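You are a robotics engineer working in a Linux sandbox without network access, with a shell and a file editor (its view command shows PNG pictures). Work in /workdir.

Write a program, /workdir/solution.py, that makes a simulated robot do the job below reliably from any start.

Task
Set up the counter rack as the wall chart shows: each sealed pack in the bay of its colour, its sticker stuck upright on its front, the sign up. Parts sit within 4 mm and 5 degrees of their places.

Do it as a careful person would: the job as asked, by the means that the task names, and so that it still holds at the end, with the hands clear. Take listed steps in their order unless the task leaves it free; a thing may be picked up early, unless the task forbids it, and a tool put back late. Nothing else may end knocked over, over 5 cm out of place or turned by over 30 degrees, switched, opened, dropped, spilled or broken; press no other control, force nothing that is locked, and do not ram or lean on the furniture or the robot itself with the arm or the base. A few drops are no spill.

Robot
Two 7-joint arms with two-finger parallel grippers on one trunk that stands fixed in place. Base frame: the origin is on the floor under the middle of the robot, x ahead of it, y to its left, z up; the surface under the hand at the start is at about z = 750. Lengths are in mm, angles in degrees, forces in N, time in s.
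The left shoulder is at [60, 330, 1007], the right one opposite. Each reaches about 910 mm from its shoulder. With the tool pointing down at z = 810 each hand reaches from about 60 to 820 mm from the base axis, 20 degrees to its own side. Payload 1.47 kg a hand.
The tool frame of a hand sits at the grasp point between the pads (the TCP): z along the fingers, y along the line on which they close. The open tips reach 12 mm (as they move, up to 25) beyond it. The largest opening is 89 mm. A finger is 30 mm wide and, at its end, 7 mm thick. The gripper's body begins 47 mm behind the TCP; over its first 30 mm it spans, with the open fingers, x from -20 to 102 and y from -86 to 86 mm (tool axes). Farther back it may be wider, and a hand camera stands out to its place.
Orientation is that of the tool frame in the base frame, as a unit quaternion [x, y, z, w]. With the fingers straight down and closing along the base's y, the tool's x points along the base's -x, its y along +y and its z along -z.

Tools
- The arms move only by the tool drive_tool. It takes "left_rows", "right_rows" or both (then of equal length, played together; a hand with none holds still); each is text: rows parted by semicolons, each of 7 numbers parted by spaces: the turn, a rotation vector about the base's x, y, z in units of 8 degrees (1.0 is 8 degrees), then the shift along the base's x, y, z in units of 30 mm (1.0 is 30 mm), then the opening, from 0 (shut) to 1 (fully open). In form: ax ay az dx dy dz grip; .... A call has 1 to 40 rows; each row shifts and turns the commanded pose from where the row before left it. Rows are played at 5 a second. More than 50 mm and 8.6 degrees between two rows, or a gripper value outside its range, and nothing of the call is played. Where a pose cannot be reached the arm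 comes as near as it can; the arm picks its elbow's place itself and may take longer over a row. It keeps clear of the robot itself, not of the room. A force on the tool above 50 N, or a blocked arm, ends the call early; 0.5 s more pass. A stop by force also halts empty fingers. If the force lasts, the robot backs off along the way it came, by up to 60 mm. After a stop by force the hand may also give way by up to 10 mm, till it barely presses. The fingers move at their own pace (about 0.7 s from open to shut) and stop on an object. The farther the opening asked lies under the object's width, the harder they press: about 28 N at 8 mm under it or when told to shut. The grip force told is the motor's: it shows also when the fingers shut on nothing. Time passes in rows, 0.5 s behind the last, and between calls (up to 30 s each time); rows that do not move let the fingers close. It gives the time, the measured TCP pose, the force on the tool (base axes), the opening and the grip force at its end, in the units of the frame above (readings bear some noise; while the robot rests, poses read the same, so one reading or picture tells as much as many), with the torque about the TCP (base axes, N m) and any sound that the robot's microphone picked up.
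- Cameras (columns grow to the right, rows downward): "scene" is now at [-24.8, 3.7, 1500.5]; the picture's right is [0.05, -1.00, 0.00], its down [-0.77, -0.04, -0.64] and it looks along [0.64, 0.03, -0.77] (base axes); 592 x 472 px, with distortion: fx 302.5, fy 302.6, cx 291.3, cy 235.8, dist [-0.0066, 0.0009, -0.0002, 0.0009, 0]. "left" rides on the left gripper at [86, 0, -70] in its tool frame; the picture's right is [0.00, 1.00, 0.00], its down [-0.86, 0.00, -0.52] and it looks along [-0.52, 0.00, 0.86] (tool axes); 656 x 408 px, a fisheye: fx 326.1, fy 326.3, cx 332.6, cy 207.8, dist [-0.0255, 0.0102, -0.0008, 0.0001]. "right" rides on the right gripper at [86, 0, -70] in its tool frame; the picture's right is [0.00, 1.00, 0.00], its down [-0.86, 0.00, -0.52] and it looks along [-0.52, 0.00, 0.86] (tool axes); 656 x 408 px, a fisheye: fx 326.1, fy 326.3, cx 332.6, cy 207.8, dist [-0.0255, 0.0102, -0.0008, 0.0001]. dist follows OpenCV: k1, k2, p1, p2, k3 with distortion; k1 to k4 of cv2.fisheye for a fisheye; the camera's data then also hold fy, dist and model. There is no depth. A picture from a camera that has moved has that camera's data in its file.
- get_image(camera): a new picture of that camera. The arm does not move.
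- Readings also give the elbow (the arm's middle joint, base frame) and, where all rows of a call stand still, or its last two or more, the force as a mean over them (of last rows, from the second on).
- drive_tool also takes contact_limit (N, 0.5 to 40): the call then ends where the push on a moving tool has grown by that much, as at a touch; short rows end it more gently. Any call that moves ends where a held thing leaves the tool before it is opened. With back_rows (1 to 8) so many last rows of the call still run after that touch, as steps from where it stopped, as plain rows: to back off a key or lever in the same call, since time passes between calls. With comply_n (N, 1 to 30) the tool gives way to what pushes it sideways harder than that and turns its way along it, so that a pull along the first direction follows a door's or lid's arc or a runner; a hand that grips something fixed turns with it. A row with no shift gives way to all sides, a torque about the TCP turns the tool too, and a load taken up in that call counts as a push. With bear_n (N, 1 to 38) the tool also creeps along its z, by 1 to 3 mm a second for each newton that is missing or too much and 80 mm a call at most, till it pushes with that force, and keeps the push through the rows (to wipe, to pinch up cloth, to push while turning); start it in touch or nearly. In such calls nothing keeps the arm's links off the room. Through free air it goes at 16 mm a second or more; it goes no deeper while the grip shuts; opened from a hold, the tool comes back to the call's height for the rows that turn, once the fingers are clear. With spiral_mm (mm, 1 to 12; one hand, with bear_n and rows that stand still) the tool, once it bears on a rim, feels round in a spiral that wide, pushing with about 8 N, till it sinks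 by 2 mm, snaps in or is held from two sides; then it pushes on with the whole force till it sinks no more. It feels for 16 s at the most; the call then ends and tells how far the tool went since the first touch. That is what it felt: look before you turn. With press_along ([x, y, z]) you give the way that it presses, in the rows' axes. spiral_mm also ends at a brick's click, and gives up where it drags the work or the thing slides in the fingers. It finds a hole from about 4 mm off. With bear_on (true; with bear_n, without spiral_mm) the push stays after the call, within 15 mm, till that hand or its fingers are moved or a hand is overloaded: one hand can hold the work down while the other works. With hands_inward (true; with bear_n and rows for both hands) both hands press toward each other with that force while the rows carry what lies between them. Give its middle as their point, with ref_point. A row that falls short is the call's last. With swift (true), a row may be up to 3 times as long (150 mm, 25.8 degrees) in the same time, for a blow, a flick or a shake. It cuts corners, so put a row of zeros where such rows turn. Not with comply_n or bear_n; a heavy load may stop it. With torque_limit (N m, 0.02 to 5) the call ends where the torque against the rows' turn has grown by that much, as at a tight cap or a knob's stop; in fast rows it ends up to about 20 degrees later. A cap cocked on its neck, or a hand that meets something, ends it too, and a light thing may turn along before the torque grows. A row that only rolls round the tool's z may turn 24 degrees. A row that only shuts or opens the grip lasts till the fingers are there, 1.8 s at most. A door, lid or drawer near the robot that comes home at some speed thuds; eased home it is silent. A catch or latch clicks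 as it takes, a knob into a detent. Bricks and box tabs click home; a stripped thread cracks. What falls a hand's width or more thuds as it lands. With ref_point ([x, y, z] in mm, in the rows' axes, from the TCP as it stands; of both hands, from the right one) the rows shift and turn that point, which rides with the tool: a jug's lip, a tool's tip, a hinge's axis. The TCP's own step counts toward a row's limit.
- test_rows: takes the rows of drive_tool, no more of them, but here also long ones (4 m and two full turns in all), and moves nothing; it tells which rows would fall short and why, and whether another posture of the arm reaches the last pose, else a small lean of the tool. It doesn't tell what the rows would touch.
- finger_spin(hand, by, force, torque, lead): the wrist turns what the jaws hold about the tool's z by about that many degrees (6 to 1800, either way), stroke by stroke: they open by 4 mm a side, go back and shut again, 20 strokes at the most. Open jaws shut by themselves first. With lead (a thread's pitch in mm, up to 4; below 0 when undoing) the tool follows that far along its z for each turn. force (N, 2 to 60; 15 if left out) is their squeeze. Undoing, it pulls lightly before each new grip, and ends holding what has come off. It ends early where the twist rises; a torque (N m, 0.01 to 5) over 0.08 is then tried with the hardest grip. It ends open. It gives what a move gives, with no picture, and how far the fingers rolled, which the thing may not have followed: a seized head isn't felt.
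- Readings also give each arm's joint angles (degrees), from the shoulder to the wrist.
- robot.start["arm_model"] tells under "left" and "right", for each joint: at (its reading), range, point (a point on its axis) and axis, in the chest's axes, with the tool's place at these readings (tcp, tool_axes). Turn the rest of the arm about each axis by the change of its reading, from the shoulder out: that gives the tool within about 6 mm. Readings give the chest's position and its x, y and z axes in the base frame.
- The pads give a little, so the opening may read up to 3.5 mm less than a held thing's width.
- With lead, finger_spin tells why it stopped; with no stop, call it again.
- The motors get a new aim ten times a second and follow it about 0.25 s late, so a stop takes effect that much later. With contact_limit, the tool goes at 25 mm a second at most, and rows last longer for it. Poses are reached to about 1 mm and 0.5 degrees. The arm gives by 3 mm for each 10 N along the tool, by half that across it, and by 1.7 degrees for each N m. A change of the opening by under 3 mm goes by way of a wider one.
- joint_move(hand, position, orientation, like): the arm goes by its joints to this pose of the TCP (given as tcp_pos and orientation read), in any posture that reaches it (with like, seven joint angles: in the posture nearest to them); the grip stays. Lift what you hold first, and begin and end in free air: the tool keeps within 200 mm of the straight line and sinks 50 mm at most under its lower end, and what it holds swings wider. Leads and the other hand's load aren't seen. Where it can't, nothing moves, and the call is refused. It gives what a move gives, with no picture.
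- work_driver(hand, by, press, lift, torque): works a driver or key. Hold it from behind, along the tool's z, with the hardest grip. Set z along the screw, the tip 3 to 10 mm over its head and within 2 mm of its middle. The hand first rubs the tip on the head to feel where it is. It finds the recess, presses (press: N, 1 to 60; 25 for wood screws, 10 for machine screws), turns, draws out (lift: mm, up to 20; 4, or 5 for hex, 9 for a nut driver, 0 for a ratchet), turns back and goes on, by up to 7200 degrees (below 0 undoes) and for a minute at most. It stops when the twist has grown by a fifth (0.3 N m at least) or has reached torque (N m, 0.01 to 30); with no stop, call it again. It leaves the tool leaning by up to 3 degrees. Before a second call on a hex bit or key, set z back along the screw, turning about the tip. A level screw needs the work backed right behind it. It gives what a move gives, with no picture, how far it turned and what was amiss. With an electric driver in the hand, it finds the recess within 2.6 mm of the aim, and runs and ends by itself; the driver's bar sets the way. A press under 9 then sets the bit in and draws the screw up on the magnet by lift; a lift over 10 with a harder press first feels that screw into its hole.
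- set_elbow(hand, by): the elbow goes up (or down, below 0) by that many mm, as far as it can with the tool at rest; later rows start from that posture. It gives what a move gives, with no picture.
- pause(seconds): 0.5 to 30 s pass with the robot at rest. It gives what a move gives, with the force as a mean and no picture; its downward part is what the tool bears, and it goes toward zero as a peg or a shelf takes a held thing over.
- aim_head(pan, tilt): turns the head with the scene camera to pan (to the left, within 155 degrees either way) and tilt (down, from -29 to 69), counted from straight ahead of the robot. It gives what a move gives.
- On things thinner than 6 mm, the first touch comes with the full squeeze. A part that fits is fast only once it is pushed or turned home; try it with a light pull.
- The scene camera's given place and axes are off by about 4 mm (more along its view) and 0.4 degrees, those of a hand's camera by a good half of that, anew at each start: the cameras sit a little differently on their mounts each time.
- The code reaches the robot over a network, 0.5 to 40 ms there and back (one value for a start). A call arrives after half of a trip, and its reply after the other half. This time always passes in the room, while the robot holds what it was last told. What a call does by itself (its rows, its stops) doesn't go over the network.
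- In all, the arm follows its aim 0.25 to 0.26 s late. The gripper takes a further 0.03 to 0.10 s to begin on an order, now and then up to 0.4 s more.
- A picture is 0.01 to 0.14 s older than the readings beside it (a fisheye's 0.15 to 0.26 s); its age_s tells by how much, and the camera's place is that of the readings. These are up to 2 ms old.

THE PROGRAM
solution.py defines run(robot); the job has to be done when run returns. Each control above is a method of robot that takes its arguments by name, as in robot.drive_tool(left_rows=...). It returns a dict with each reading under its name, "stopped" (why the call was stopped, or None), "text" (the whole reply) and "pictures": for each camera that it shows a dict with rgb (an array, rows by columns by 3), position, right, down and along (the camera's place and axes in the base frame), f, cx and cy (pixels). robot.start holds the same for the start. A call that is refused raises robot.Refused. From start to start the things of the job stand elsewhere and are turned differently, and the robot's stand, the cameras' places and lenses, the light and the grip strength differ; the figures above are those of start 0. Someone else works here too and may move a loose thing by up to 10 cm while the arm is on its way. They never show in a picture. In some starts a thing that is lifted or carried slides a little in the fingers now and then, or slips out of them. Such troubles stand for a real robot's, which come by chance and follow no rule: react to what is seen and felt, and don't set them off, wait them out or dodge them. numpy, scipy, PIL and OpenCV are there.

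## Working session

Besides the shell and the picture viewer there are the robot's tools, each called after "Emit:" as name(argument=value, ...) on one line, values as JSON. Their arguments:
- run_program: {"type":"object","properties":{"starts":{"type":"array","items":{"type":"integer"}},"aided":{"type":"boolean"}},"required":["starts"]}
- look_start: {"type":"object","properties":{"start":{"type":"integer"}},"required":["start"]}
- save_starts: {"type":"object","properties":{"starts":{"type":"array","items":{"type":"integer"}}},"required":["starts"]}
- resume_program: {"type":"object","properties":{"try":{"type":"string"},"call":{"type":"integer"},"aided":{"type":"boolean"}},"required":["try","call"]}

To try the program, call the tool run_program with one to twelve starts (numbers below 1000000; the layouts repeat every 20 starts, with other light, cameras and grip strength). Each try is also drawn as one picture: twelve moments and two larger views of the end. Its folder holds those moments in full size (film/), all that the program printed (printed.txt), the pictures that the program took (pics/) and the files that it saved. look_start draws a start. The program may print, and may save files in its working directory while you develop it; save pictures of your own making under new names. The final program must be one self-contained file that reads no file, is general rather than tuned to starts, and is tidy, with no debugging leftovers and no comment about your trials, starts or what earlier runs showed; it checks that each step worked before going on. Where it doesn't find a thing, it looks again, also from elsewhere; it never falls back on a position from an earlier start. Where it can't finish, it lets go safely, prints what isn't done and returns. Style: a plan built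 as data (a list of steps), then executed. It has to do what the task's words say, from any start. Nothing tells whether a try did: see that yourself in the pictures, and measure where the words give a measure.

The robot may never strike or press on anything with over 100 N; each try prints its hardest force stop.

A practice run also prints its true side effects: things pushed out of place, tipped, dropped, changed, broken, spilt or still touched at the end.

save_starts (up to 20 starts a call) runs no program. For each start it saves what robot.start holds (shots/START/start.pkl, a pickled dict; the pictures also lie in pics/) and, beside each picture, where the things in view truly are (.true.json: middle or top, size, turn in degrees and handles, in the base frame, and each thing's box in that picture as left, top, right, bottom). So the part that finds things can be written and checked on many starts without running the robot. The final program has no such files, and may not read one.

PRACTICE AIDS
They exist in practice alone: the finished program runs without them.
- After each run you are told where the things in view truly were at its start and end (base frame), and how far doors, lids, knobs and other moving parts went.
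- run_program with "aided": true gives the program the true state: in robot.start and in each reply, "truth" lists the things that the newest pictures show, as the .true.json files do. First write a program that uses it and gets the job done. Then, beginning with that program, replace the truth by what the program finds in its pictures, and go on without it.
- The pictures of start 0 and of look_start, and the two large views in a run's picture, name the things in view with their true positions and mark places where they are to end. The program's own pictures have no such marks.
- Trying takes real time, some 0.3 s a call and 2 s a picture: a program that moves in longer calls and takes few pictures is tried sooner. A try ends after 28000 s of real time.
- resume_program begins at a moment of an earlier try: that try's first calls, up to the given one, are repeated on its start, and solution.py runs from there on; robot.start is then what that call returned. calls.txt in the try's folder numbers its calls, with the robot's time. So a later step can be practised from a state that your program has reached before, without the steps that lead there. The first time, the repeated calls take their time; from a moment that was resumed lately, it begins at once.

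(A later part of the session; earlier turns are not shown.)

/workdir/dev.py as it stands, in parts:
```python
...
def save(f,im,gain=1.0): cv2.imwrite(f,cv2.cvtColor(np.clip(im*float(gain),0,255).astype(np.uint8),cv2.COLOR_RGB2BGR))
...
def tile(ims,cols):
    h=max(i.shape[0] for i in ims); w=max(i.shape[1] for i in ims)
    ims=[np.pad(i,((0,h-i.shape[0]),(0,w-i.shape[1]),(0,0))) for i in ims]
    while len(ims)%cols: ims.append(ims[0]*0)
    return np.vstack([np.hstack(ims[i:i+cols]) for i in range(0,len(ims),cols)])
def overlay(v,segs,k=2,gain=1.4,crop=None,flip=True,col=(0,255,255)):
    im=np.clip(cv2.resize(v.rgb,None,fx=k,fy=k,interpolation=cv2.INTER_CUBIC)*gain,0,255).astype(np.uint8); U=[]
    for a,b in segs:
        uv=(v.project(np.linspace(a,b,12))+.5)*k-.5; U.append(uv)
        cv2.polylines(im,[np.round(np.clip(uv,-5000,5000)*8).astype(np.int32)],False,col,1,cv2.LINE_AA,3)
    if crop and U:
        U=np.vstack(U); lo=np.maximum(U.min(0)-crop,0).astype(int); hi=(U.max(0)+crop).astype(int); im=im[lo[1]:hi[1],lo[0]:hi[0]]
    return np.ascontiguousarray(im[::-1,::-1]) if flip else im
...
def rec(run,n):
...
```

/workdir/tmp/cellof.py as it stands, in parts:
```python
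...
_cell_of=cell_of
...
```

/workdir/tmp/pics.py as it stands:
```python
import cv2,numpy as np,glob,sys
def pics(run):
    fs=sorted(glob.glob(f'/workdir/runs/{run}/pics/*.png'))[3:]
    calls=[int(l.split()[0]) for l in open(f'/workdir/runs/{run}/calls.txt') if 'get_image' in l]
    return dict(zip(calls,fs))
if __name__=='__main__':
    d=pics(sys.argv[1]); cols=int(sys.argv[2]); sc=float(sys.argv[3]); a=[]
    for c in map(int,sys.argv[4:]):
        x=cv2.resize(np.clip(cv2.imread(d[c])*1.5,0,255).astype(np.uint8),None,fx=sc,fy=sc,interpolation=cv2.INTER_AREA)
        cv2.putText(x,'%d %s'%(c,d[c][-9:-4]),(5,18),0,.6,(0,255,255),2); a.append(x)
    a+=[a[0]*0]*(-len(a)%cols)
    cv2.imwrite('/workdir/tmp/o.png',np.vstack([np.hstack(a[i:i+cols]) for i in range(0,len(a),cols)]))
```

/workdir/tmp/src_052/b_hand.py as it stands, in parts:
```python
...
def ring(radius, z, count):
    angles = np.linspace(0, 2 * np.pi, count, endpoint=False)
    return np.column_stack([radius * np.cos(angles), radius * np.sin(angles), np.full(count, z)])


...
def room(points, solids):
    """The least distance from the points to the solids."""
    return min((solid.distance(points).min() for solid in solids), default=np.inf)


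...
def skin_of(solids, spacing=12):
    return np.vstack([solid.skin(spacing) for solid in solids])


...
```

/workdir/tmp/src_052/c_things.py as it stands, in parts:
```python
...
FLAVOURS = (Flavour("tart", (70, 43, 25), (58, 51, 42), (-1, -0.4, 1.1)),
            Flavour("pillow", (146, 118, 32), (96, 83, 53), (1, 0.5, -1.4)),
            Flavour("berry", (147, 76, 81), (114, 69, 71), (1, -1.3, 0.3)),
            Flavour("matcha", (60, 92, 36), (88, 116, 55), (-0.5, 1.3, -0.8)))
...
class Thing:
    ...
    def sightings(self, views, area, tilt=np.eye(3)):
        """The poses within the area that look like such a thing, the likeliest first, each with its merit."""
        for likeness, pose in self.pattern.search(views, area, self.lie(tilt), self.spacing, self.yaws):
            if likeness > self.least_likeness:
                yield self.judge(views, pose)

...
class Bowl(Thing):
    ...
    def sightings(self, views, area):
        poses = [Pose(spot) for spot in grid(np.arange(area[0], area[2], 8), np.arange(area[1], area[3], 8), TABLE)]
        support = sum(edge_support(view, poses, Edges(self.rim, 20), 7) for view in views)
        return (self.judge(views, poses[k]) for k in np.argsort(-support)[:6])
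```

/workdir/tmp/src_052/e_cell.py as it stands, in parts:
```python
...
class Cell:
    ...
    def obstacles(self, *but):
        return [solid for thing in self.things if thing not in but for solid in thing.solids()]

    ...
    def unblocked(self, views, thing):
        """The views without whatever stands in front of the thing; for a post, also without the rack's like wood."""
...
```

Emit:
run_program(starts=[174,180,191,198], aided=true)

```text
start 174: the program ran to its end; ended at 715 s after 395 calls; force stops 0; side effects: none; picture: runs/053_start174/film.png
truly, at the start (base frame, mm): counter rack middle [527.0, -38.0, 796.0], turned -93.0 degrees; sealed tart pack middle [457.0, 295.0, 763.0], turned -179.0 degrees; tart sticker middle [561.0, -314.0, 805.0], turned -100.0 degrees; sealed pillow biscuit pack middle [386.0, 138.0, 763.0], turned -175.0 degrees; pillow biscuit sticker middle [543.0, -413.0, 805.0], turned -100.0 degrees; sealed berry biscuit pack middle [358.0, 306.0, 763.0], turned 19.0 degrees; berry biscuit sticker middle [570.0, -265.0, 805.0], turned -100.0 degrees; sealed matcha biscuit pack middle [544.0, 258.0, 763.0], turned -179.0 degrees; matcha biscuit sticker middle [552.0, -363.0, 805.0], turned -100.0 degrees; sign post middle [343.0, -26.0, 757.0], turned -128.0 degrees; sign post middle [428.0, -34.0, 757.0], turned -125.0 degrees; shop sign middle [378.0, -326.0, 776.0], turned 107.0 degrees; weighing bowl middle [670.0, 270.0, 784.0], turned -90.0 degrees; tongs middle [650.0, -74.0, 765.0], turned -84.0 degrees; sticker stand middle [557.0, -339.0, 780.0], turned -100.0 degrees
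truly, at the end (base frame, mm): counter rack middle [527.0, -38.0, 796.0], turned -93.0 degrees; sealed tart pack middle [530.0, 82.0, 824.0], turned -93.0 degrees; tart sticker middle [519.0, 83.0, 831.0], turned -93.0 degrees; sealed pillow biscuit pack middle [526.0, 1.0, 824.0], turned -93.0 degrees; pillow biscuit sticker middle [515.0, 3.0, 831.0], turned -93.0 degrees; sealed berry biscuit pack middle [521.0, -78.0, 824.0], turned -93.0 degrees; berry biscuit sticker middle [510.0, -77.0, 830.0], turned -93.0 degrees; sealed matcha biscuit pack middle [517.0, -158.0, 824.0], turned -93.0 degrees; matcha biscuit sticker middle [506.0, -157.0, 831.0], turned -93.0 degrees; sign post middle [579.0, 79.0, 847.0], turned -93.0 degrees; sign post middle [566.0, -161.0, 847.0], turned 87.0 degrees; shop sign middle [572.0, -41.0, 940.0], turned 87.0 degrees; sticker stand middle [557.0, -339.0, 780.0], turned -100.0 degrees

start 180: the program ran to its end; ended at 374 s after 188 calls; force stops 0; side effects: none; picture: runs/053_start180/film.png
truly, at the start (base frame, mm): counter rack middle [601.0, 83.0, 796.0], turned -91.0 degrees; sealed tart pack middle [560.0, 411.0, 763.0], turned -176.0 degrees; tart sticker middle [621.0, -212.0, 805.0], turned -85.0 degrees; sealed pillow biscuit pack middle [482.0, 229.0, 763.0], turned -173.0 degrees; pillow biscuit sticker middle [629.0, -312.0, 805.0], turned -85.0 degrees; sealed berry biscuit pack middle [459.0, 392.0, 763.0], turned 175.0 degrees; berry biscuit sticker middle [617.0, -162.0, 805.0], turned -85.0 degrees; sealed matcha biscuit pack middle [644.0, 352.0, 763.0], turned 177.0 degrees; matcha biscuit sticker middle [625.0, -262.0, 805.0], turned -85.0 degrees; sign post middle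 [445.0, 56.0, 757.0], turned -131.0 degrees; sign post middle [497.0, 17.0, 757.0], turned -143.0 degrees; shop sign middle [507.0, -229.0, 776.0], turned -94.0 degrees; sticker stand middle [623.0, -237.0, 780.0], turned -85.0 degrees
truly, at the end (base frame, mm): counter rack middle [601.0, 83.0, 796.0], turned -91.0 degrees; sealed tart pack middle [600.0, 203.0, 824.0], turned -91.0 degrees; tart sticker middle [621.0, -212.0, 805.0], turned -85.0 degrees; sealed pillow biscuit pack middle [598.0, 123.0, 824.0], turned -91.0 degrees; pillow biscuit sticker middle [629.0, -312.0, 805.0], turned -85.0 degrees; sealed berry biscuit pack middle [597.0, 44.0, 824.0], turned -91.0 degrees; berry biscuit sticker middle [617.0, -162.0, 805.0], turned -85.0 degrees; sealed matcha biscuit pack middle [682.0, 413.0, 763.0], turned 177.0 degrees; matcha biscuit sticker middle [625.0, -262.0, 805.0], turned -85.0 degrees; sign post middle [445.0, 56.0, 757.0], turned -131.0 degrees; sign post middle [497.0, 17.0, 757.0], turned -143.0 degrees; shop sign middle [507.0, -229.0, 776.0], turned -94.0 degrees

start 191: the program ran to its end; ended at 637 s after 373 calls; force stops 0; side effects: none; picture: runs/053_start191/film.png
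truly, at the start (base frame, mm): counter rack middle [510.0, 74.0, 796.0], turned -97.0 degrees; sealed tart pack middle [473.0, 373.0, 763.0], turned -177.0 degrees; tart sticker middle [485.0, -228.0, 805.0], turned -84.0 degrees; sealed pillow biscuit pack middle [369.0, 237.0, 763.0], turned -173.0 degrees; pillow biscuit sticker middle [496.0, -328.0, 805.0], turned -84.0 degrees; sealed berry biscuit pack middle [379.0, 417.0, 763.0], turned 178.0 degrees; berry biscuit sticker middle [479.0, -178.0, 805.0], turned -84.0 degrees; sealed matcha biscuit pack middle [548.0, 353.0, 763.0], turned 178.0 degrees; matcha biscuit sticker middle [490.0, -278.0, 805.0], turned -84.0 degrees; sign post middle [341.0, 71.0, 757.0], turned -142.0 degrees; sign post middle [395.0, 67.0, 757.0], turned -138.0 degrees; shop sign middle [358.0, -174.0, 776.0], turned -81.0 degrees; sticker stand middle [488.0, -253.0, 780.0], turned -84.0 degrees; mix label middle [635.0, -180.0, 750.0], turned -78.0 degrees; tart label middle [685.0, -165.0, 750.0], turned -98.0 degrees; tongs middle [650.0, 25.0, 765.0], turned -84.0 degrees
truly, at the end (base frame, mm): counter rack middle [510.0, 74.0, 796.0], turned -97.0 degrees; sealed tart pack middle [521.0, 193.0, 824.0], turned -97.0 degrees; tart sticker middle [511.0, 195.0, 832.0], turned -97.0 degrees; sealed pillow biscuit pack middle [512.0, 114.0, 824.0], turned -97.0 degrees; pillow biscuit sticker middle [501.0, 117.0, 832.0], turned -98.0 degrees; sealed berry biscuit pack middle [502.0, 35.0, 824.0], turned -97.0 degrees; berry biscuit sticker middle [491.0, 38.0, 831.0], turned -97.0 degrees; sealed matcha biscuit pack middle [492.0, -46.0, 824.0], turned -97.0 degrees; matcha biscuit sticker middle [481.0, -43.0,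 831.0], turned -97.0 degrees; sign post middle [570.0, 187.0, 847.0], turned -97.0 degrees; sign post middle [540.0, -51.0, 847.0], turned 83.0 degrees; shop sign middle [555.0, 68.0, 940.0], turned -97.0 degrees; blue marker pen middle [647.0, -688.0, 822.0], turned -57.0 degrees; mesh pen holder middle [620.0, -716.0, 796.0], turned -86.0 degrees

start 198: the program ran to its end; ended at 625 s after 355 calls; force stops 0; side effects: none; picture: runs/053_start198/film.png
truly, at the start (base frame, mm): counter rack middle [677.0, 69.0, 796.0], turned -90.0 degrees; sealed tart pack middle [609.0, 400.0, 763.0], turned -12.0 degrees; tart sticker middle [697.0, -196.0, 805.0], turned -97.0 degrees; sealed pillow biscuit pack middle [518.0, 258.0, 763.0], turned 173.0 degrees; pillow biscuit sticker middle [685.0, -296.0, 805.0], turned -97.0 degrees; sealed berry biscuit pack middle [505.0, 399.0, 763.0], turned 170.0 degrees; berry biscuit sticker middle [704.0, -147.0, 805.0], turned -97.0 degrees; sealed matcha biscuit pack middle [698.0, 353.0, 763.0], turned 178.0 degrees; matcha biscuit sticker middle [691.0, -246.0, 805.0], turned -97.0 degrees; sign post middle [496.0, 72.0, 757.0], turned -116.0 degrees; sign post middle [547.0, 60.0, 757.0], turned -125.0 degrees; shop sign middle [543.0, -177.0, 776.0], turned -73.0 degrees; blue marker pen middle [797.0, -688.0, 822.0], turned -57.0 degrees; mesh pen holder middle [770.0, -716.0, 796.0], turned -86.0 degrees; blue marker cap middle [797.0, -704.0, 768.0], turned -57.0 degrees
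truly, at the end (base frame, mm): counter rack middle [678.0, 69.0, 796.0], turned -90.0 degrees; sealed tart pack middle [673.0, 190.0, 824.0], turned -90.0 degrees; tart sticker middle [661.0, 187.0, 829.0], turned -90.0 degrees; sealed pillow biscuit pack middle [674.0, 109.0, 824.0], turned -90.0 degrees; pillow biscuit sticker middle [662.0, 109.0, 830.0], turned -90.0 degrees; sealed berry biscuit pack middle [674.0, 29.0, 824.0], turned -90.0 degrees; berry biscuit sticker middle [663.0, 28.0, 831.0], turned -90.0 degrees; sealed matcha biscuit pack middle [675.0, -50.0, 824.0], turned -90.0 degrees; matcha biscuit sticker middle [663.0, -51.0, 830.0], turned -90.0 degrees; sign post middle [722.0, 190.0, 847.0], turned -90.0 degrees; sign post middle [724.0, -50.0, 847.0], turned -90.0 degrees; shop sign middle [723.0, 70.0, 940.0], turned -90.0 degrees
truly, parts that move: kitchen scale tare button slides from 0 (shut) to 2 (open) mm: -0 at the start, -0 to -0 on the way, -0 at the end
```

```bash
cd /workdir; grep -n '^E' runs/053_start180/log.txt | tail -70 | cut -c1-170
```

```text
139:E recog bowl True fit 0.96 like 0.60 moved [1.1 0.1] err [1.2 0.1 0. ] y89.8 t0/0
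140:E find bowl False False err [1.2 0.1 0. ] y89.8 t0/0
141:E recog matcha pack False fit 0.16 like 0.27 moved [0. 0.] err [29.7 61.2  0. ] y0.4 t0/0
142:E find matcha pack True [651. 440.] err [26.5 26.3  0. ] y89.9 t0/0
143:E recog post True fit 0.93 like 0.78 moved [0.4 0.3] err [-0.5 -2.2  0. ] y46.0 t0/90
144:E recog post True fit 1.00 like 0.68 moved [0.1 0.2] err [-0.2 -2.7  0. ] y45.5 t0/90
145:E plan ('matcha pack', 'left', 'lean 30', 33)
149:E recog matcha pack True fit 0.67 like 0.45 moved [0.3 0. ] err [26.8 26.5  0. ] y89.9 t0/0
150:E find matcha pack False False err [26.8 26.5  0. ] y89.9 t0/0
154:E TROUBLE the fingers didn't get round the matcha pack
155:E >> seat the last pack: the fingers didn't get round the matcha pack
167:E recog rack True fit 0.82 like 0.69 moved [0.3 0.2] err [-0.1  2.5  0. ] y-0.1 t0/0
168:E find rack False False err [-0.1  2.5  0. ] y-0.1 t0/0
169:E recog rack True fit 0.82 like 0.69 moved [0. 0.] err [-0.1  2.5  0. ] y-0.1 t0/0
170:E recog sign True fit 0.99 like 0.78 moved [0.6 0.1] err [-0.6 -2.   0. ] y0.2 t0/0
171:E recog sticker stand True fit 0.90 like 0.74 moved [0.5 0.7] err ?
172:E recog bowl True fit 0.95 like 0.59 moved [0.7 0.1] err [1.3 0.8 0. ] y89.7 t0/0
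173:E find bowl False False err [1.3 0.8 0. ] y89.7 t0/0
174:E recog matcha pack True fit 0.60 like 0.45 moved [1.2 0.6] err [26.7 27.   0. ] y-89.5 t0/0
175:E find matcha pack False False err [26.7 27.   0. ] y-89.5 t0/0
176:E recog post True fit 0.98 like 0.78 moved [0.4 0.3] err [-0.4 -1.8  0. ] y46.3 t0/90
177:E recog post True fit 0.99 like 0.62 moved [0.1 0.3] err [-0.3 -2.8  0. ] y45.8 t0/90
178:E plan ('matcha pack', 'left', 'lean 30', 33)
182:E recog matcha pack True fit 0.65 like 0.45 moved [0.4 0.6] err [26.1 27.1  0. ] y89.9 t0/0
183:E find matcha pack False False err [26.1 27.1  0. ] y89.9 t0/0
187:E TROUBLE the fingers didn't get round the matcha pack
188:E >> seat the last pack: the fingers didn't get round the matcha pack
200:E recog rack True fit 0.84 like 0.70 moved [0.2 0. ] err [0.1 2.6 0. ] y-0.1 t0/0
201:E find rack False False err [0.1 2.6 0. ] y-0.1 t0/0
202:E recog rack True fit 0.84 like 0.70 moved [0. 0.] err [0.1 2.6 0. ] y-0.1 t0/0
203:E recog sign True fit 1.00 like 0.77 moved [0.1 0. ] err [-0.5 -2.   0. ] y0.3 t0/0
204:E recog sticker stand True fit 0.98 like 0.73 moved [0.4 0.1] err ?
205:E recog bowl True fit 1.00 like 0.58 moved [1.2 0.1] err [2.3 0.2 0. ] y89.6 t0/0
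206:E find bowl False False err [2.3 0.2 0. ] y89.6 t0/0
207:E recog matcha pack True fit 0.59 like 0.40 moved [1.9 0.3] err [27.  27.2  0. ] y-89.8 t0/0
208:E find matcha pack False False err [27.  27.2  0. ] y-89.8 t0/0
209:E recog post True fit 1.00 like 0.79 moved [0.1 0.1] err [-0.4 -2.   0. ] y46.2 t0/90
210:E recog post True fit 1.00 like 0.64 moved [0.2 0.1] err [-0.1 -2.8  0. ] y45.7 t0/90
211:E plan ('matcha pack', 'left', 'lean 30', 33)
215:E recog matcha pack True fit 0.67 like 0.45 moved [0.4 0.1] err [26.5 27.2  0. ] y-89.8 t0/0
216:E find matcha pack False False err [26.5 27.2  0. ] y-89.8 t0/0
220:E TROUBLE the fingers didn't get round the matcha pack
221:E >> seat the last pack: the fingers didn't get round the matcha pack
233:E recog rack True fit 0.85 like 0.68 moved [0.2 0.1] err [0.2 2.8 0. ] y-0.2 t0/0
234:E find rack False False err [0.2 2.8 0. ] y-0.2 t0/0
235:E recog rack True fit 0.85 like 0.68 moved [0. 0.] err [0.2 2.8 0. ] y-0.2 t0/0
236:E recog sign True fit 0.97 like 0.77 moved [0.3 0.1] err [-0.3 -1.8  0. ] y0.2 t0/0
237:E recog sticker stand True fit 0.90 like 0.64 moved [0.4 0.7] err ?
238:E find sticker stand False False err ?
239:E recog bowl True fit 1.00 like 0.60 moved [0.8 0.1] err [ 1.9 -0.5  0. ] y89.5 t0/0
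240:E find bowl False False err [ 1.9 -0.5  0. ] y89.5 t0/0
241:E recog matcha pack True fit 0.62 like 0.47 moved [1.9 0.1] err [27.  26.4  0. ] y-89.7 t0/0
242:E find matcha pack False False err [27.  26.4  0. ] y-89.7 t0/0
243:E recog post True fit 0.92 like 0.77 moved [0.5 0.2] err [-0.6 -2.4  0. ] y46.0 t0/90
244:E recog post True fit 1.00 like 0.68 moved [0.1 0.2] err [-0.2 -2.9  0. ] y45.5 t0/90
245:E plan ('matcha pack', 'left', 'lean 30', 33)
249:E recog matcha pack True fit 0.67 like 0.45 moved [0.6 0. ] err [26.9 27.   0. ] y-89.7 t0/0
250:E find matcha pack False False err [26.9 27.   0. ] y-89.7 t0/0
254:E TROUBLE the fingers didn't get round the matcha pack
255:E >> seat the last pack: the fingers didn't get round the matcha pack
256:E >> take the hands clear
260:E >> Not done: seat the last pack
261:E >> Not done: stick on the tart sticker
262:E >> Not done: stick on the pillow sticker
263:E >> Not done: stick on the berry sticker
264:E >> Not done: stick on the matcha sticker
265:E >> Not done: stand the left post
266:E >> Not done: stand the right post
267:E >> Not done: put up the sign
268:E END clock 374.4 calls 188 real 453 cpu 24 {'test_rows': 8, 'drive_tool': 172, 'pause': 40, 'get_image': 53, 'joint_move': 155}
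```

```bash
cd /workdir; for s in 174 191 198; do echo == $s; grep -E '^E (spot|between|TROUBLE)' runs/053_start$s/log.txt | cut -c1-170; done
```

```text
== 174
E between berry pack True fit 0.93 [0.4 0.1] err [-0.  -0.1  0. ] y-0.4 t0/0
E between pillow pack False fit 0.22 [7.3 0.9] err [-11.1  54.9  -5. ] y-0.3 t0/11
E TROUBLE the fingers didn't get round the pillow pack
E between pillow pack True fit 0.68 [0.5 0.2] err [1.3 0.6 0. ] y0.3 t0/0
E between tart pack True fit 0.94 [0.5 0. ] err [0.3 0.5 0. ] y-0.5 t0/0
E between matcha pack True fit 0.79 [0.3 0. ] err [1.2 1.  0. ] y-0.1 t0/0
E spot tart sticker measure fit 1.00 like 0.80 moved [ 1.3  0.5 -0. ] [-0.   0.   1.3] err [ 1.2 -1.3 -0.1] y-0.5 t100/100
E spot tart sticker check fit 1.00 like 0.89 moved [0.  0.3 0. ] [-0.   0.   0.1] err [ 1.  -0.3 -0.5] y0.1 t60/60
E spot pillow sticker measure fit 0.96 like 0.85 moved [0.1 0.3 0.2] [-0.   0.   0.7] err [-0.  -0.5  0.4] y0.2 t100/99
E spot pillow sticker check fit 1.00 like 0.86 moved [-0.5  0.7  0. ] [ 0.  0. -0.] err [ 0.9 -0.  -0.4] y-0.1 t60/60
E spot berry sticker measure fit 1.00 like 0.69 moved [ 0.2 -1.4  0.5] [ 0.  -0.   1.7] err [-0.1 -0.1  0.5] y-0.6 t100/100
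E spot berry sticker check fit 1.00 like 0.83 moved [ 0.5 -0.7  0. ] [-0.  -0.   0.2] err [ 0.8 -0.5  0.2] y0.0 t60/60
E spot matcha sticker measure fit 1.00 like 0.77 moved [ 0.4  0.3 -0.1] [ 0.  -0.   1.8] err [ 1.2 -1.5 -0.7] y0.4 t100/99
E spot matcha sticker check fit 1.00 like 0.84 moved [-0.4  0.6  0. ] [0.  0.  0.3] err [ 0.9 -0.2 -0.1] y0.0 t60/60
E between post True fit 0.95 [0.5 0.1] err [-0.1  0.3  0. ] y44.3 t0/90
E between post True fit 1.00 [0.1 0. ] err [ 0.2 -0.9  0. ] y76.8 t0/90
E between sign True fit 0.89 [0.1 0.1] err [-1.1 -1.3  0. ] y-0.1 t0/0
== 191
E between pillow pack True fit 0.81 [0.5 0.1] err [1.1 0.  0. ] y0.0 t0/0
E between berry pack True fit 0.86 [0.4 0.1] err [2.2 0.4 0. ] y0.2 t0/0
E between tart pack True fit 0.94 [0.1 0. ] err [1.1 0.1 0. ] y-0.3 t0/0
E between matcha pack True fit 0.82 [0.3 0. ] err [2.1 0.5 0. ] y-0.0 t0/0
E spot tart sticker measure fit 1.00 like 0.78 moved [ 1.2 -2.2  0.5] [-0.  -0.   1.3] err [ 1.4 -1.3  0.2] y0.1 t100/100
E spot tart sticker check fit 1.00 like 0.84 moved [-0.9  1.5 -0. ] [-0.   0.   0.4] err [-0.3 -1.6  1.8] y0.1 t60/60
E spot pillow sticker measure fit 1.00 like 0.79 moved [-0.6 -1.3  0.2] [ 0.  -2.1  2.7] err [ 1.8 -2.3 -0.2] y-2.5 t100/100
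E spot pillow sticker check fit 1.00 like 0.81 moved [-2.1  1.8 -0. ] [ 0.  -0.  -1.5] err [-0.4 -1.2  1.6] y0.1 t60/60
E spot berry sticker measure fit 1.00 like 0.64 moved [ 0.1 -0.9  0.6] [-0.   0.   0.7] err [ 1.7 -1.9  0.8] y-0.0 t100/100
E spot berry sticker check fit 1.00 like 0.71 moved [-2.7  0.8 -0. ] [-0.   0.  -0.1] err [-0.1 -1.2  1.9] y-0.1 t60/60
E spot matcha sticker measure fit 1.00 like 0.87 moved [-0.5 -0.2 -0.1] [-0.  -0.   0.1] err [ 1.9 -2.   0.1] y-0.0 t100/100
E spot matcha sticker check fit 1.00 like 0.82 moved [-0.6  1.  -0. ] [ 0.  -0.  -0.1] err [ 0.9 -0.8  1.6] y-0.1 t60/60
E between post True fit 0.95 [0.7 0. ] err [-0.2  0.9  0. ] y43.4 t0/90
E between post True fit 0.91 [0.5 0.1] err [-1.1 -0.3  0. ] y46.9 t0/90
E between sign True fit 1.00 [0.3 0. ] err [-2.4  0.2  0. ] y0.1 t0/0
== 198
E between berry pack True fit 0.96 [0.5 0. ] err [ 0.5 -1.   0. ] y-0.5 t0/0
E between pillow pack True fit 0.87 [0.8 0.3] err [-0.  -0.1  0. ] y-0.2 t0/0
E between tart pack True fit 1.00 [0.5 0. ] err [0.4 0.3 0. ] y-0.1 t0/0
E between matcha pack True fit 0.90 [0.5 0. ] err [ 0.7 -0.3  0. ] y0.3 t0/0
E spot tart sticker measure fit 1.00 like 0.71 moved [-1.7  2.5  0.2] [-0.   0.   0.4] err [-1.2 -0.1 -0.1] y0.3 t100/100
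E spot tart sticker check fit 1.00 like 0.80 moved [ 2.8 -1.4  0. ] [ 0.  -0.  -0.4] err [ 0.1  0.4 -0.7] y0.4 t60/60
E spot pillow sticker measure fit 1.00 like 0.67 moved [-2.2  1.8  0.4] [-0.   0.   0.6] err [-2.   0.3  0.4] y0.5 t100/100
E spot pillow sticker check fit 1.00 like 0.74 moved [ 0.8 -0.6 -0. ] [0.  0.  0.2] err [-0.1  0.2 -0.8] y0.6 t60/60
E spot berry sticker measure fit 1.00 like 0.57 moved [0.4 2.  0. ] [ 0.  -0.   0.3] err [-0.7 -0.2 -0.1] y0.3 t100/99
E spot berry sticker check fit 1.00 like 0.74 moved [ 0.8 -0.   0. ] [ 0.  -0.  -0.1] err [-0.3 -0.3 -1.1] y0.4 t60/60
E spot matcha sticker measure fit 1.00 like 0.83 moved [-1.2 -0.  -0.7] [-0.   0.   0.8] err [ 0.1 -0.8 -1.2] y0.0 t100/100
E spot matcha sticker check fit 1.00 like 0.84 moved [ 0.4 -1.   0. ] [-0.   0.   0.2] err [-0.8 -0.  -1.3] y0.6 t60/60
E between post True fit 1.00 [0.4 0. ] err [ 1.1 -0.8  0. ] y35.8 t0/90
E between post True fit 0.97 [0.4 0. ] err [ 1.  -0.6  0. ] y37.8 t0/90
E between sign True fit 0.96 [0.4 0. ] err [0.1 0.8 0. ] y0.2 t0/0
```

```bash
cd /workdir; sed -n 95,156p runs/053_start180/log.txt | cut -c1-170; cat dev.py | head -70
```

```text
  #77 pic l insert/measure/look
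E refit tart pack fit 1.00 moved [ 0.2 -0.  -0.2] [0.5 0.  0.1] err [0.  1.1 0.2] y0.1 t61/59 was [-0.1  1.1  0.5] y0.0 t60/59
E recog rack True fit 0.74 like 0.53 moved [0.2 0. ] err [0.  1.8 0. ] y0.0 t0/0
  #78 drive l install/insert/feel [588 204 836] F [1.4, 0.0, 1.1] w 55.9  
  #79 drive l install/let_go/grip [587 204 835] F [-0.6, 0.2, 0.3] w 64.0  
  #80 drive l let_go/back_off [563 205 883] F [0.2, -0.8, 0.7] w 64.0  
  #82 pic l sits_right/look
E recog rack True fit 0.90 like 0.69 moved [0.1 0. ] err [-0.   1.8  0. ] y-0.0 t0/0
E refit tart pack fit 1.00 moved [-0.   0.7  0.7] [-0.2 -0.   0. ] err [-0.1  1.  -0.4] y-0.0 t60/60 was [-0.1  0.3 -1. ] y-0.0 t60/60
E sits tart pack True fit 1.00 [1.  0.2]
E >> seat the last pack
E plan None
E drag matcha pack left [-43.3  25.    0. ] [0. 0. 0.]
  #83 drive l drag/hover/go [ 446  231 1025] F [-0.2, 0.5, -0.2] w 0.0  
  #84 joint l drag/hover/go/swing [ 644  367 1025] F [-0.5, -0.3, -0.8] w 0.0  [-5 22  1 78  0 79 -6]
  #85 drive l hover/go [644 367 870] F [-0.2, 0.6, 1.1] w 0.0  
  #87 pic l drag/hover/look
E recog matcha pack True fit 0.96 like 0.40 moved [0.4 0.1] err [ 0.5 -0.2  0. ] y0.4 t0/0
E find matcha pack False False err [ 0.5 -0.2  0. ] y0.4 t0/0
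  #88 drive l approach/drag/feel [644 367 804] F [0.2, -0.3, -0.7] w 0.0  
  #89 drive l approach/drag/press [644 367 790] F [0.3, -0.6, 0.3] w 0.0  
  #90 drive l approach/drag [644 366 860] F [-0.8, 0.2, 0.5] w 0.0  
  #92 pic l approach/drag/look
E recog matcha pack False fit 0.17 like 0.18 moved [0. 0.] err [29.7 61.2  0. ] y0.4 t0/0
E find matcha pack False False err [29.7 61.2  0. ] y0.4 t0/0
E TROUBLE the matcha pack isn't where it was pushed
E >> seat the last pack: the matcha pack isn't where it was pushed
  #93 drive l carry_out/clear_hands [645 367 901] F [-0.2, -0.1, -0.7] w 0.0  
  #94 drive l clear_hands/park/go [ 646  366 1025] F [-0.1, -0.6, 0.1] w 0.0  
  #95 joint l clear_hands/park/go/swing [ 330  560 1079] F [-0.1, -0.3, 0.1] w 0.0  [-55 -25  12 122   5  82 135]
  #96 joint r carry_out/survey/go/swing [ 510 -230 1050] F [-0.3, -0.7, 0.1] w 88.7  [  64   -6  -49  108   -5   76 -164]
  #98 pic r carry_out/survey/look
  #99 joint r survey/park/go/swing [ 330 -560 1080] F [-0.4, -0.3, -0.7] w 88.7  [-55 -25  11 122   5  82 135]
  #100 joint l carry_out/survey/go/swing [ 510  100 1050] F [0.4, 0.2, 1.1] w 0.0  [  24    5    3   97    0   77 -153]
  #102 pic l carry_out/survey/look
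  #103 joint l carry_out/survey/go/swing [ 510  390 1050] F [0.6, -0.8, -0.9] w 0.0  [-69 -10  57 109   8  76 165]
  #105 pic l carry_out/survey/look
  #107 drive l park/go [ 329  559 1082] F [0.4, 0.5, 0.1] w 88.9  
E recog rack True fit 0.84 like 0.67 moved [0.9 0.2] err [0.1 2.7 0. ] y-0.3 t0/0
E find rack False False err [0.1 2.7 0. ] y-0.3 t0/0
E recog rack True fit 0.83 like 0.67 moved [0. 0.] err [0.1 2.8 0. ] y-0.3 t0/0
E recog sign True fit 0.96 like 0.76 moved [0.8 0.1] err [-0.2 -1.6  0. ] y0.1 t0/0
E recog sticker stand True fit 0.88 like 0.63 moved [0.4 0.8] err ?
E find sticker stand False False err ?
E recog bowl True fit 0.96 like 0.60 moved [1.1 0.1] err [1.2 0.1 0. ] y89.8 t0/0
E find bowl False False err [1.2 0.1 0. ] y89.8 t0/0
E recog matcha pack False fit 0.16 like 0.27 moved [0. 0.] err [29.7 61.2  0. ] y0.4 t0/0
E find matcha pack True [651. 440.] err [26.5 26.3  0. ] y89.9 t0/0
E recog post True fit 0.93 like 0.78 moved [0.4 0.3] err [-0.5 -2.2  0. ] y46.0 t0/90
E recog post True fit 1.00 like 0.68 moved [0.1 0.2] err [-0.2 -2.7  0. ] y45.5 t0/90
E plan ('matcha pack', 'left', 'lean 30', 33)
  #108 joint l approach/hover/go/swing [ 649  440 1025] F [-0.5, -0.6, -0.2] w 88.9  [ 37   7 -51 113  22  36 -31]
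  #109 drive l hover/go [647 440 849] F [0.3, 0.5, -0.3] w 66.1  
  #111 pic l approach/hover/look
E recog matcha pack True fit 0.67 like 0.45 moved [0.3 0. ] err [26.8 26.5  0. ] y89.9 t0/0
E find matcha pack False False err [26.8 26.5  0. ] y89.9 t0/0
  #113 drive l install/grasp [648 440 838] F [-0.7, -0.5, -0.2] w 66.1  
  #114 drive l install/grasp/feel [649 440 796] F [0.4, 0.7, 0.4] w 66.1 STOP stopped in row 11 (left hand): TOUCH 
  #115 drive l install/grasp [648 441 856] F [0.1, 0.3, 0.7] w 66.1  
E TROUBLE the fingers didn't get round the matcha pack
E >> seat the last pack: the fingers didn't get round the matcha pack
  #116 drive l carry_out/clear_hands [628 441 890] F [0.2, 0.2, -0.2] w 66.1  
import pickle,sys,glob,os,json
for f in sorted(glob.glob('/workdir/src/[a-y]_*.py')): exec(compile(open(f).read(),f,'exec'))
def angle_between(a, b): return np.degrees(np.arccos(np.clip(unit(a) @ unit(b), -1, 1)))
np.set_printoptions(suppress=True,precision=2,linewidth=170)
def load(f): return pickle.load(open(f,'rb'))
def start(s): return load(f'/workdir/shots/{s}/start.pkl')
def mounts(s):
    st=start(s); return {h:mount_error_from(st['pictures'][h],st[h+'_grip_width'])[0] for h in ('left','right')}
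def save(f,im,gain=1.0): cv2.imwrite(f,cv2.cvtColor(np.clip(im*float(gain),0,255).astype(np.uint8),cv2.COLOR_RGB2BGR))
def gridview(v,T,a0,a1,b0,b1,res=0.25,step=10,gain=1.5,label=''):
    a=np.arange(a0,a1,res)+res/2; b=np.arange(b1,b0,-res)-res/2
    P=T(np.stack(np.broadcast_arrays(a[None,:],b[:,None],0),-1))
    im=v.sample(v.rgb,v.project(P),cv2.INTER_CUBIC)
    im=np.clip(im*float(gain),0,255).astype(np.uint8); ov=im.copy()
    for a in range(int(np.ceil(a0/step))*step,int(a1)+1,step):
        x=int(round((a-a0)/res-.5)); cv2.line(ov,(x,0),(x,im.shape[0]),(0,255,255),1)
    for b in range(int(np.ceil(b0/step))*step,int(b1)+1,step):
        y=int(round((b1-b)/res-.5)); cv2.line(ov,(0,y),(im.shape[1],y),(0,255,255),1)
    im=cv2.addWeighted(im,0.75,ov,0.25,0)
    for a in range(int(np.ceil(a0/step/2))*step*2,int(a1)+1,step*2):
        cv2.putText(im,str(a),(int((a-a0)/res)-8,im.shape[0]-3),0,0.38,(255,255,0),1)
    for b in range(int(np.ceil(b0/step/2))*step*2,int(b1)+1,step*2):
        cv2.putText(im,str(b),(0,int((b1-b)/res)+4),0,0.38,(255,255,0),1)
    cv2.putText(im,label,(30,14),0,0.5,(255,255,255),1)
    return im
def tile(ims,cols):
    h=max(i.shape[0] for i in ims); w=max(i.shape[1] for i in ims)
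    ims=[np.pad(i,((0,h-i.shape[0]),(0,w-i.shape[1]),(0,0))) for i in ims]
    while len(ims)%cols: ims.append(ims[0]*0)
    return np.vstack([np.hstack(ims[i:i+cols]) for i in range(0,len(ims),cols)])
def overlay(v,segs,k=2,gain=1.4,crop=None,flip=True,col=(0,255,255)):
    im=np.clip(cv2.resize(v.rgb,None,fx=k,fy=k,interpolation=cv2.INTER_CUBIC)*gain,0,255).astype(np.uint8); U=[]
    for a,b in segs:
        uv=(v.project(np.linspace(a,b,12))+.5)*k-.5; U.append(uv)
        cv2.polylines(im,[np.round(np.clip(uv,-5000,5000)*8).astype(np.int32)],False,col,1,cv2.LINE_AA,3)
    if crop and U:
        U=np.vstack(U); lo=np.maximum(U.min(0)-crop,0).astype(int); hi=(U.max(0)+crop).astype(int); im=im[lo[1]:hi[1],lo[0]:hi[0]]
    return np.ascontiguousarray(im[::-1,::-1]) if flip else im
def segs_of(T,e): return [(T(m-h*.8),T(m+h*.8)) for m,h in zip(e.middle,e.half)]
def tri(obs):
    A=np.zeros((3,3)); B=np.zeros(3)
    for v,uv in obs:
        d=v.rays(uv); M=np.eye(3)-np.outer(d,d); A+=M; B+=M@v.pose.p
    P=np.linalg.solve(A,B)
    return P,np.array([np.linalg.norm(v.project(P)-uv) for v,uv in obs])
def truth(s):
    T={}
    for c in ['scene','left','right']:
        for t in json.load(open(f'/workdir/shots/{s}/pics/000_{c}.true.json'))['things']:
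            if not any(u['centre']==t['centre'] for u in T.get(t['name'],[])): T.setdefault(t['name'],[]).append(t)
    return T
def tpose(t): return flat(*t['centre'],t['yaw'])
NAMES={'tart':'tart','pillow':'pillow biscuit','berry':'berry biscuit','matcha':'matcha biscuit'}
def survey(s):
    D=glob.glob(f'/workdir/runs/*_start{s}/start.pkl')[0][:-10]; st=load(D+'/start.pkl')
    M={h:mount_error_from(st['pictures'][h],st[h+'_grip_width'])[0] for h in ('left','right')}; M['scene']=Pose()
    out={}; T={}
    for tag,h in (('L1','left'),('L2','left'),('R1','right'),('S','scene')):
        p,t,rd=load(glob.glob(f'{D}/*_{tag}.pkl')[0]); out[tag]=(p,M[h],h,rd)
        for x in t or []:
            if not any(np.linalg.norm(np.subtract(u['centre'],x['centre']))<5 for u in T.get(x['name'],[])): T.setdefault(x['name'],[]).append(x)
    return out,T
def _rays(self, pixels):
    xy = (np.asarray(pixels, float) - self.centre) / self.focal
    radius = np.linalg.norm(xy, axis=-1, keepdims=True) + 1e-9
    angle = radius
    for _ in range(6):
        angle = radius / (self._bend(angle) if self.fisheye else 1 + self.dist[0] * angle ** 2)
    angle = angle if self.fisheye else np.arctan(angle)
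    return np.concatenate([xy / radius * np.sin(angle), np.cos(angle)], -1) @ self.pose.R.T
```

```bash
cd /workdir; python3 tmp/pics.py 053_start180 2 1 87 92 105 111; tail -n +70 dev.py; ls tmp/*.py | tr '\n' ' '; nproc
```

```text
    return np.concatenate([xy / radius * np.sin(angle), np.cos(angle)], -1) @ self.pose.R.T
View.rays=_rays
def rpose(rd,h): return Pose(rd[h+'_tcp_pos'],Rotation.from_quat(rd[h+'_orientation']).as_matrix())
def mkview(p,M,h,rd,W=GREY):
    v=View(p,M,W)
    if h=='scene': return v
    w=rd[h+'_grip_width']; return v.without([b.carried(rpose(rd,h)) for b in finger_solids(w)+body_solids(w)[:4]])
def sviews(s):
    o,T=survey(s); W={h:mkview(*o[t]).table_colour() for h,t in (('left','L2'),('right','R1'),('scene','S'))}
    return {t:mkview(*o[t],W[o[t][2]]) for t in o},T
def rec(run,n):
    p,t,rd,c,st=load(glob.glob(f'/workdir/runs/{run}')[0]+'/%03d.pkl'%n); m,W,ld=st['hands'][c]
    o='left' if c=='right' else 'right'
    v=View(p,Pose(*m) if m else Pose(),W); raw=copy.copy(v)
    v=v.without([b.carried(rpose(rd,c)) for b in hand_solids(rd[c+'_grip_width'])[:8]]+[b.carried(rpose(rd,o)) for b in hand_solids(rd[o+'_grip_width'])])
    v.T={}
    for x in t or []: v.T.setdefault(x['name'],[]).append(x)
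    v.rd,v.side,v.st=rd,c,st; v.things={}
    for name,po,pl in st['things']: v.things.setdefault(name,[]).append(po and Pose(*po))
    return v
def im8(v,gain=1.2): return np.ascontiguousarray(np.clip(v.rgb[::-1,::-1]*gain,0,255).astype(np.uint8))
def pics(run):
    out=[]; step=''
    for l in open(glob.glob(f'/workdir/runs/{run}')[0]+'/log.txt'):
        if l.startswith('E >>'): step=l[5:].strip()
        if ' pic ' in l: w=l.split(); out.append((int(w[0][1:]),w[2],w[3],step))
    return out
def truepack(v,k):
    t=v.T['sealed %s pack'%NAMES[k]][0]; return tpose(t)*Pose(R=turn(X,t['tilt']))
tmp/b1.py tmp/b2.py tmp/b3.py tmp/c1.py tmp/c2.py tmp/c3.py tmp/cellof.py tmp/cfg.py tmp/chain.py tmp/chk.py tmp/clean.py tmp/d1.py tmp/d2.py tmp/d3.py tmp/drop.py tmp/drop2.py tmp/e.py tmp/ev.py tmp/ev2.py tmp/exp1.py tmp/f.py tmp/f2.py tmp/fa.py tmp/fb.py tmp/final_v1.py tmp/g1.py tmp/g2.py tmp/g3.py tmp/g4.py tmp/g5.py tmp/g6.py tmp/g7.py tmp/j1.py tmp/k0.py tmp/k1.py tmp/k2.py tmp/k3.py tmp/k4.py tmp/k5.py tmp/k6.py tmp/k7.py tmp/lay.py tmp/m.py tmp/m1.py tmp/mc.py tmp/mv.py tmp/odd.py tmp/of.py tmp/p1.py tmp/p154.py tmp/p154b.py tmp/p2.py tmp/p3.py tmp/pics.py tmp/plan.py tmp/ps.py tmp/q1.py tmp/q2.py tmp/q3.py tmp/r.py tmp/r1.py tmp/r2.py tmp/reach.py tmp/rk.py tmp/rk_s.py tmp/s1.py tmp/s10.py tmp/s11.py tmp/s2.py tmp/s3.py tmp/s4.py tmp/s5.py tmp/s6.py tmp/s7.py tmp/s7b.py tmp/s8.py tmp/s9.py tmp/solution_042.py tmp/solution_043.py tmp/solution_049.py tmp/solution_052.py tmp/sp.py tmp/st.py tmp/st2.py tmp/sum.py tmp/t.py tmp/t1.py tmp/t2.py tmp/t3.py tmp/unused.py tmp/v1.py tmp/v2.py tmp/v3.py 2
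```

View /workdir/tmp/o.png

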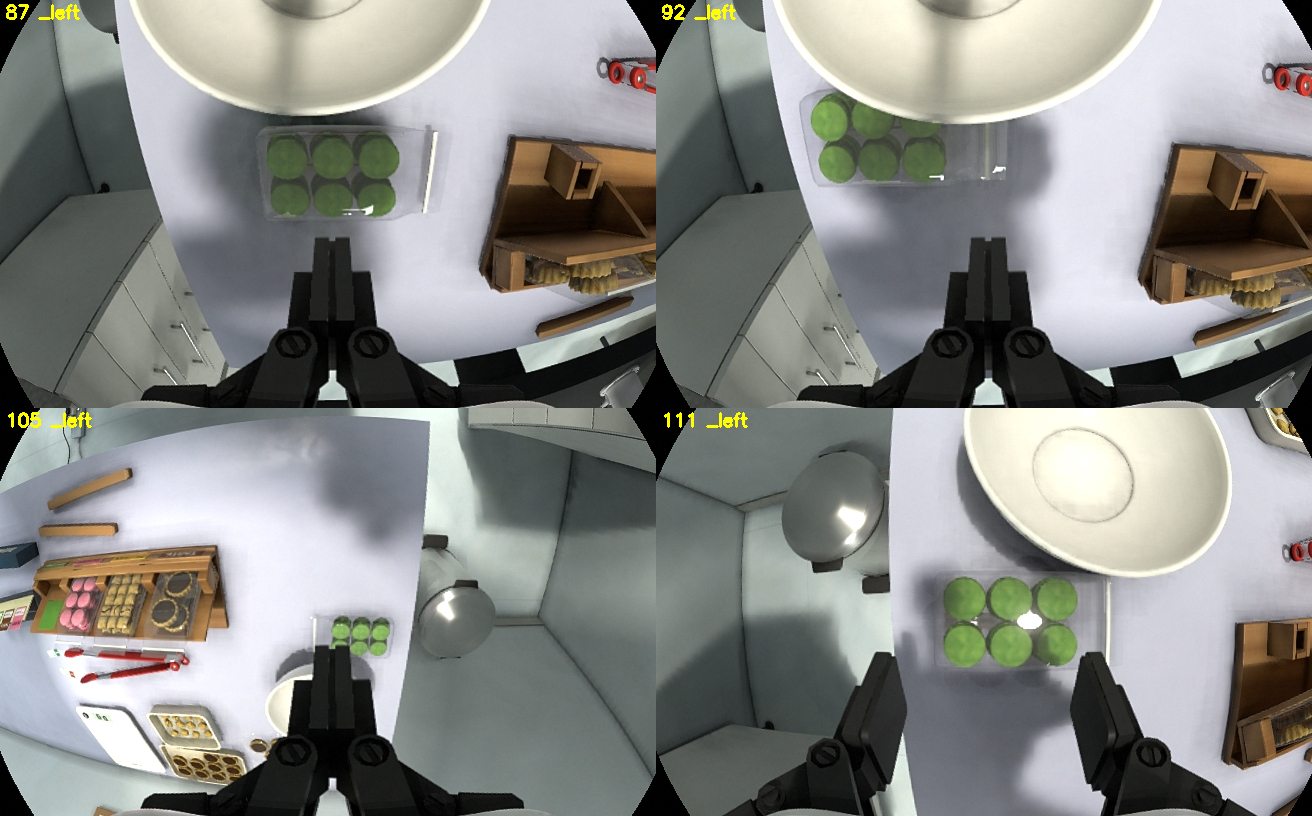

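```bash
cd /workdir; cat > tmp/w1.py <<'E'
exec(open('/workdir/tmp/cellof.py').read())
run='053_start180'
v=rec(run,111); c=_cell_of(run,111)
pk=c.packs[FLAVOURS[3]]
print('bowl',c.bowl.pose.p, v.T.get('weighing bowl'))
vs=c.unblocked([v],pk)
for pose,m in pk.sightings(vs,np.r_[pk.pose.p[:2]-130,pk.pose.p[:2]+130]):
    print(pose.p,round(m,2),'room',room(pose(skin_of(pk.shape)),c.obstacles(pk)))
ims=[]
for n in (102,105,111,9,13):
    v=rec(run,n); segs=[]
    for r,z in ((75,68),(35,0),(45,0),(55,0)):
        P=c.bowl.pose(ring(r,z,48)); segs+=list(zip(P,np.roll(P,1,0)))[::2]
    ims.append(overlay(v,segs,k=3,crop=30,gain=1.0,col=(255,0,0))[:700,:700])
save('tmp/o.png',tile(ims,3))
E
./py tmp/w1.py; ls runs/052_start191/pics | head; cat runs/052_start191/pics/010_*.json
```

```text
bowl [771.24 370.09 750.  ] [{'name': 'weighing bowl', 'centre': [770.0, 370.0, 784.0], 'size': [150.0, 148.0, 68.0], 'yaw': -90.0, 'tilt': 0, 'foot_top_z': [750.0, 818.0]}]
[676.04 412.13 763.  ] 0.53 room -6.566432670299918
[676.02 412.14 763.  ] 0.53 room -6.483183849524423
[650.99 440.08 763.  ] 0.3 room -0.3491419676871317
[677.53 438.12 763.  ] 0.27 room -6.6910679450949715
[676.95 438.75 763.  ] 0.26 room -21.89979711939526
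000_left.json
000_left.png
000_right.json
000_right.png
000_scene.json
000_scene.png
004_right.json
004_right.png
010_left.json
010_left.png
{"position": [352.6, 31.8, 1139.3], "right": [0.0014, 1.0, -0.0017], "down": [0.8565, -0.0002, 0.5162], "along": [0.5162, -0.0022, -0.8565], "f": 326.1, "cx": 332.6, "cy": 207.8, "fy": 326.3, "dist": [-0.0255, 0.0102, -0.0008, 0.0001], "model": "fisheye", "age_s": 0.193}
```

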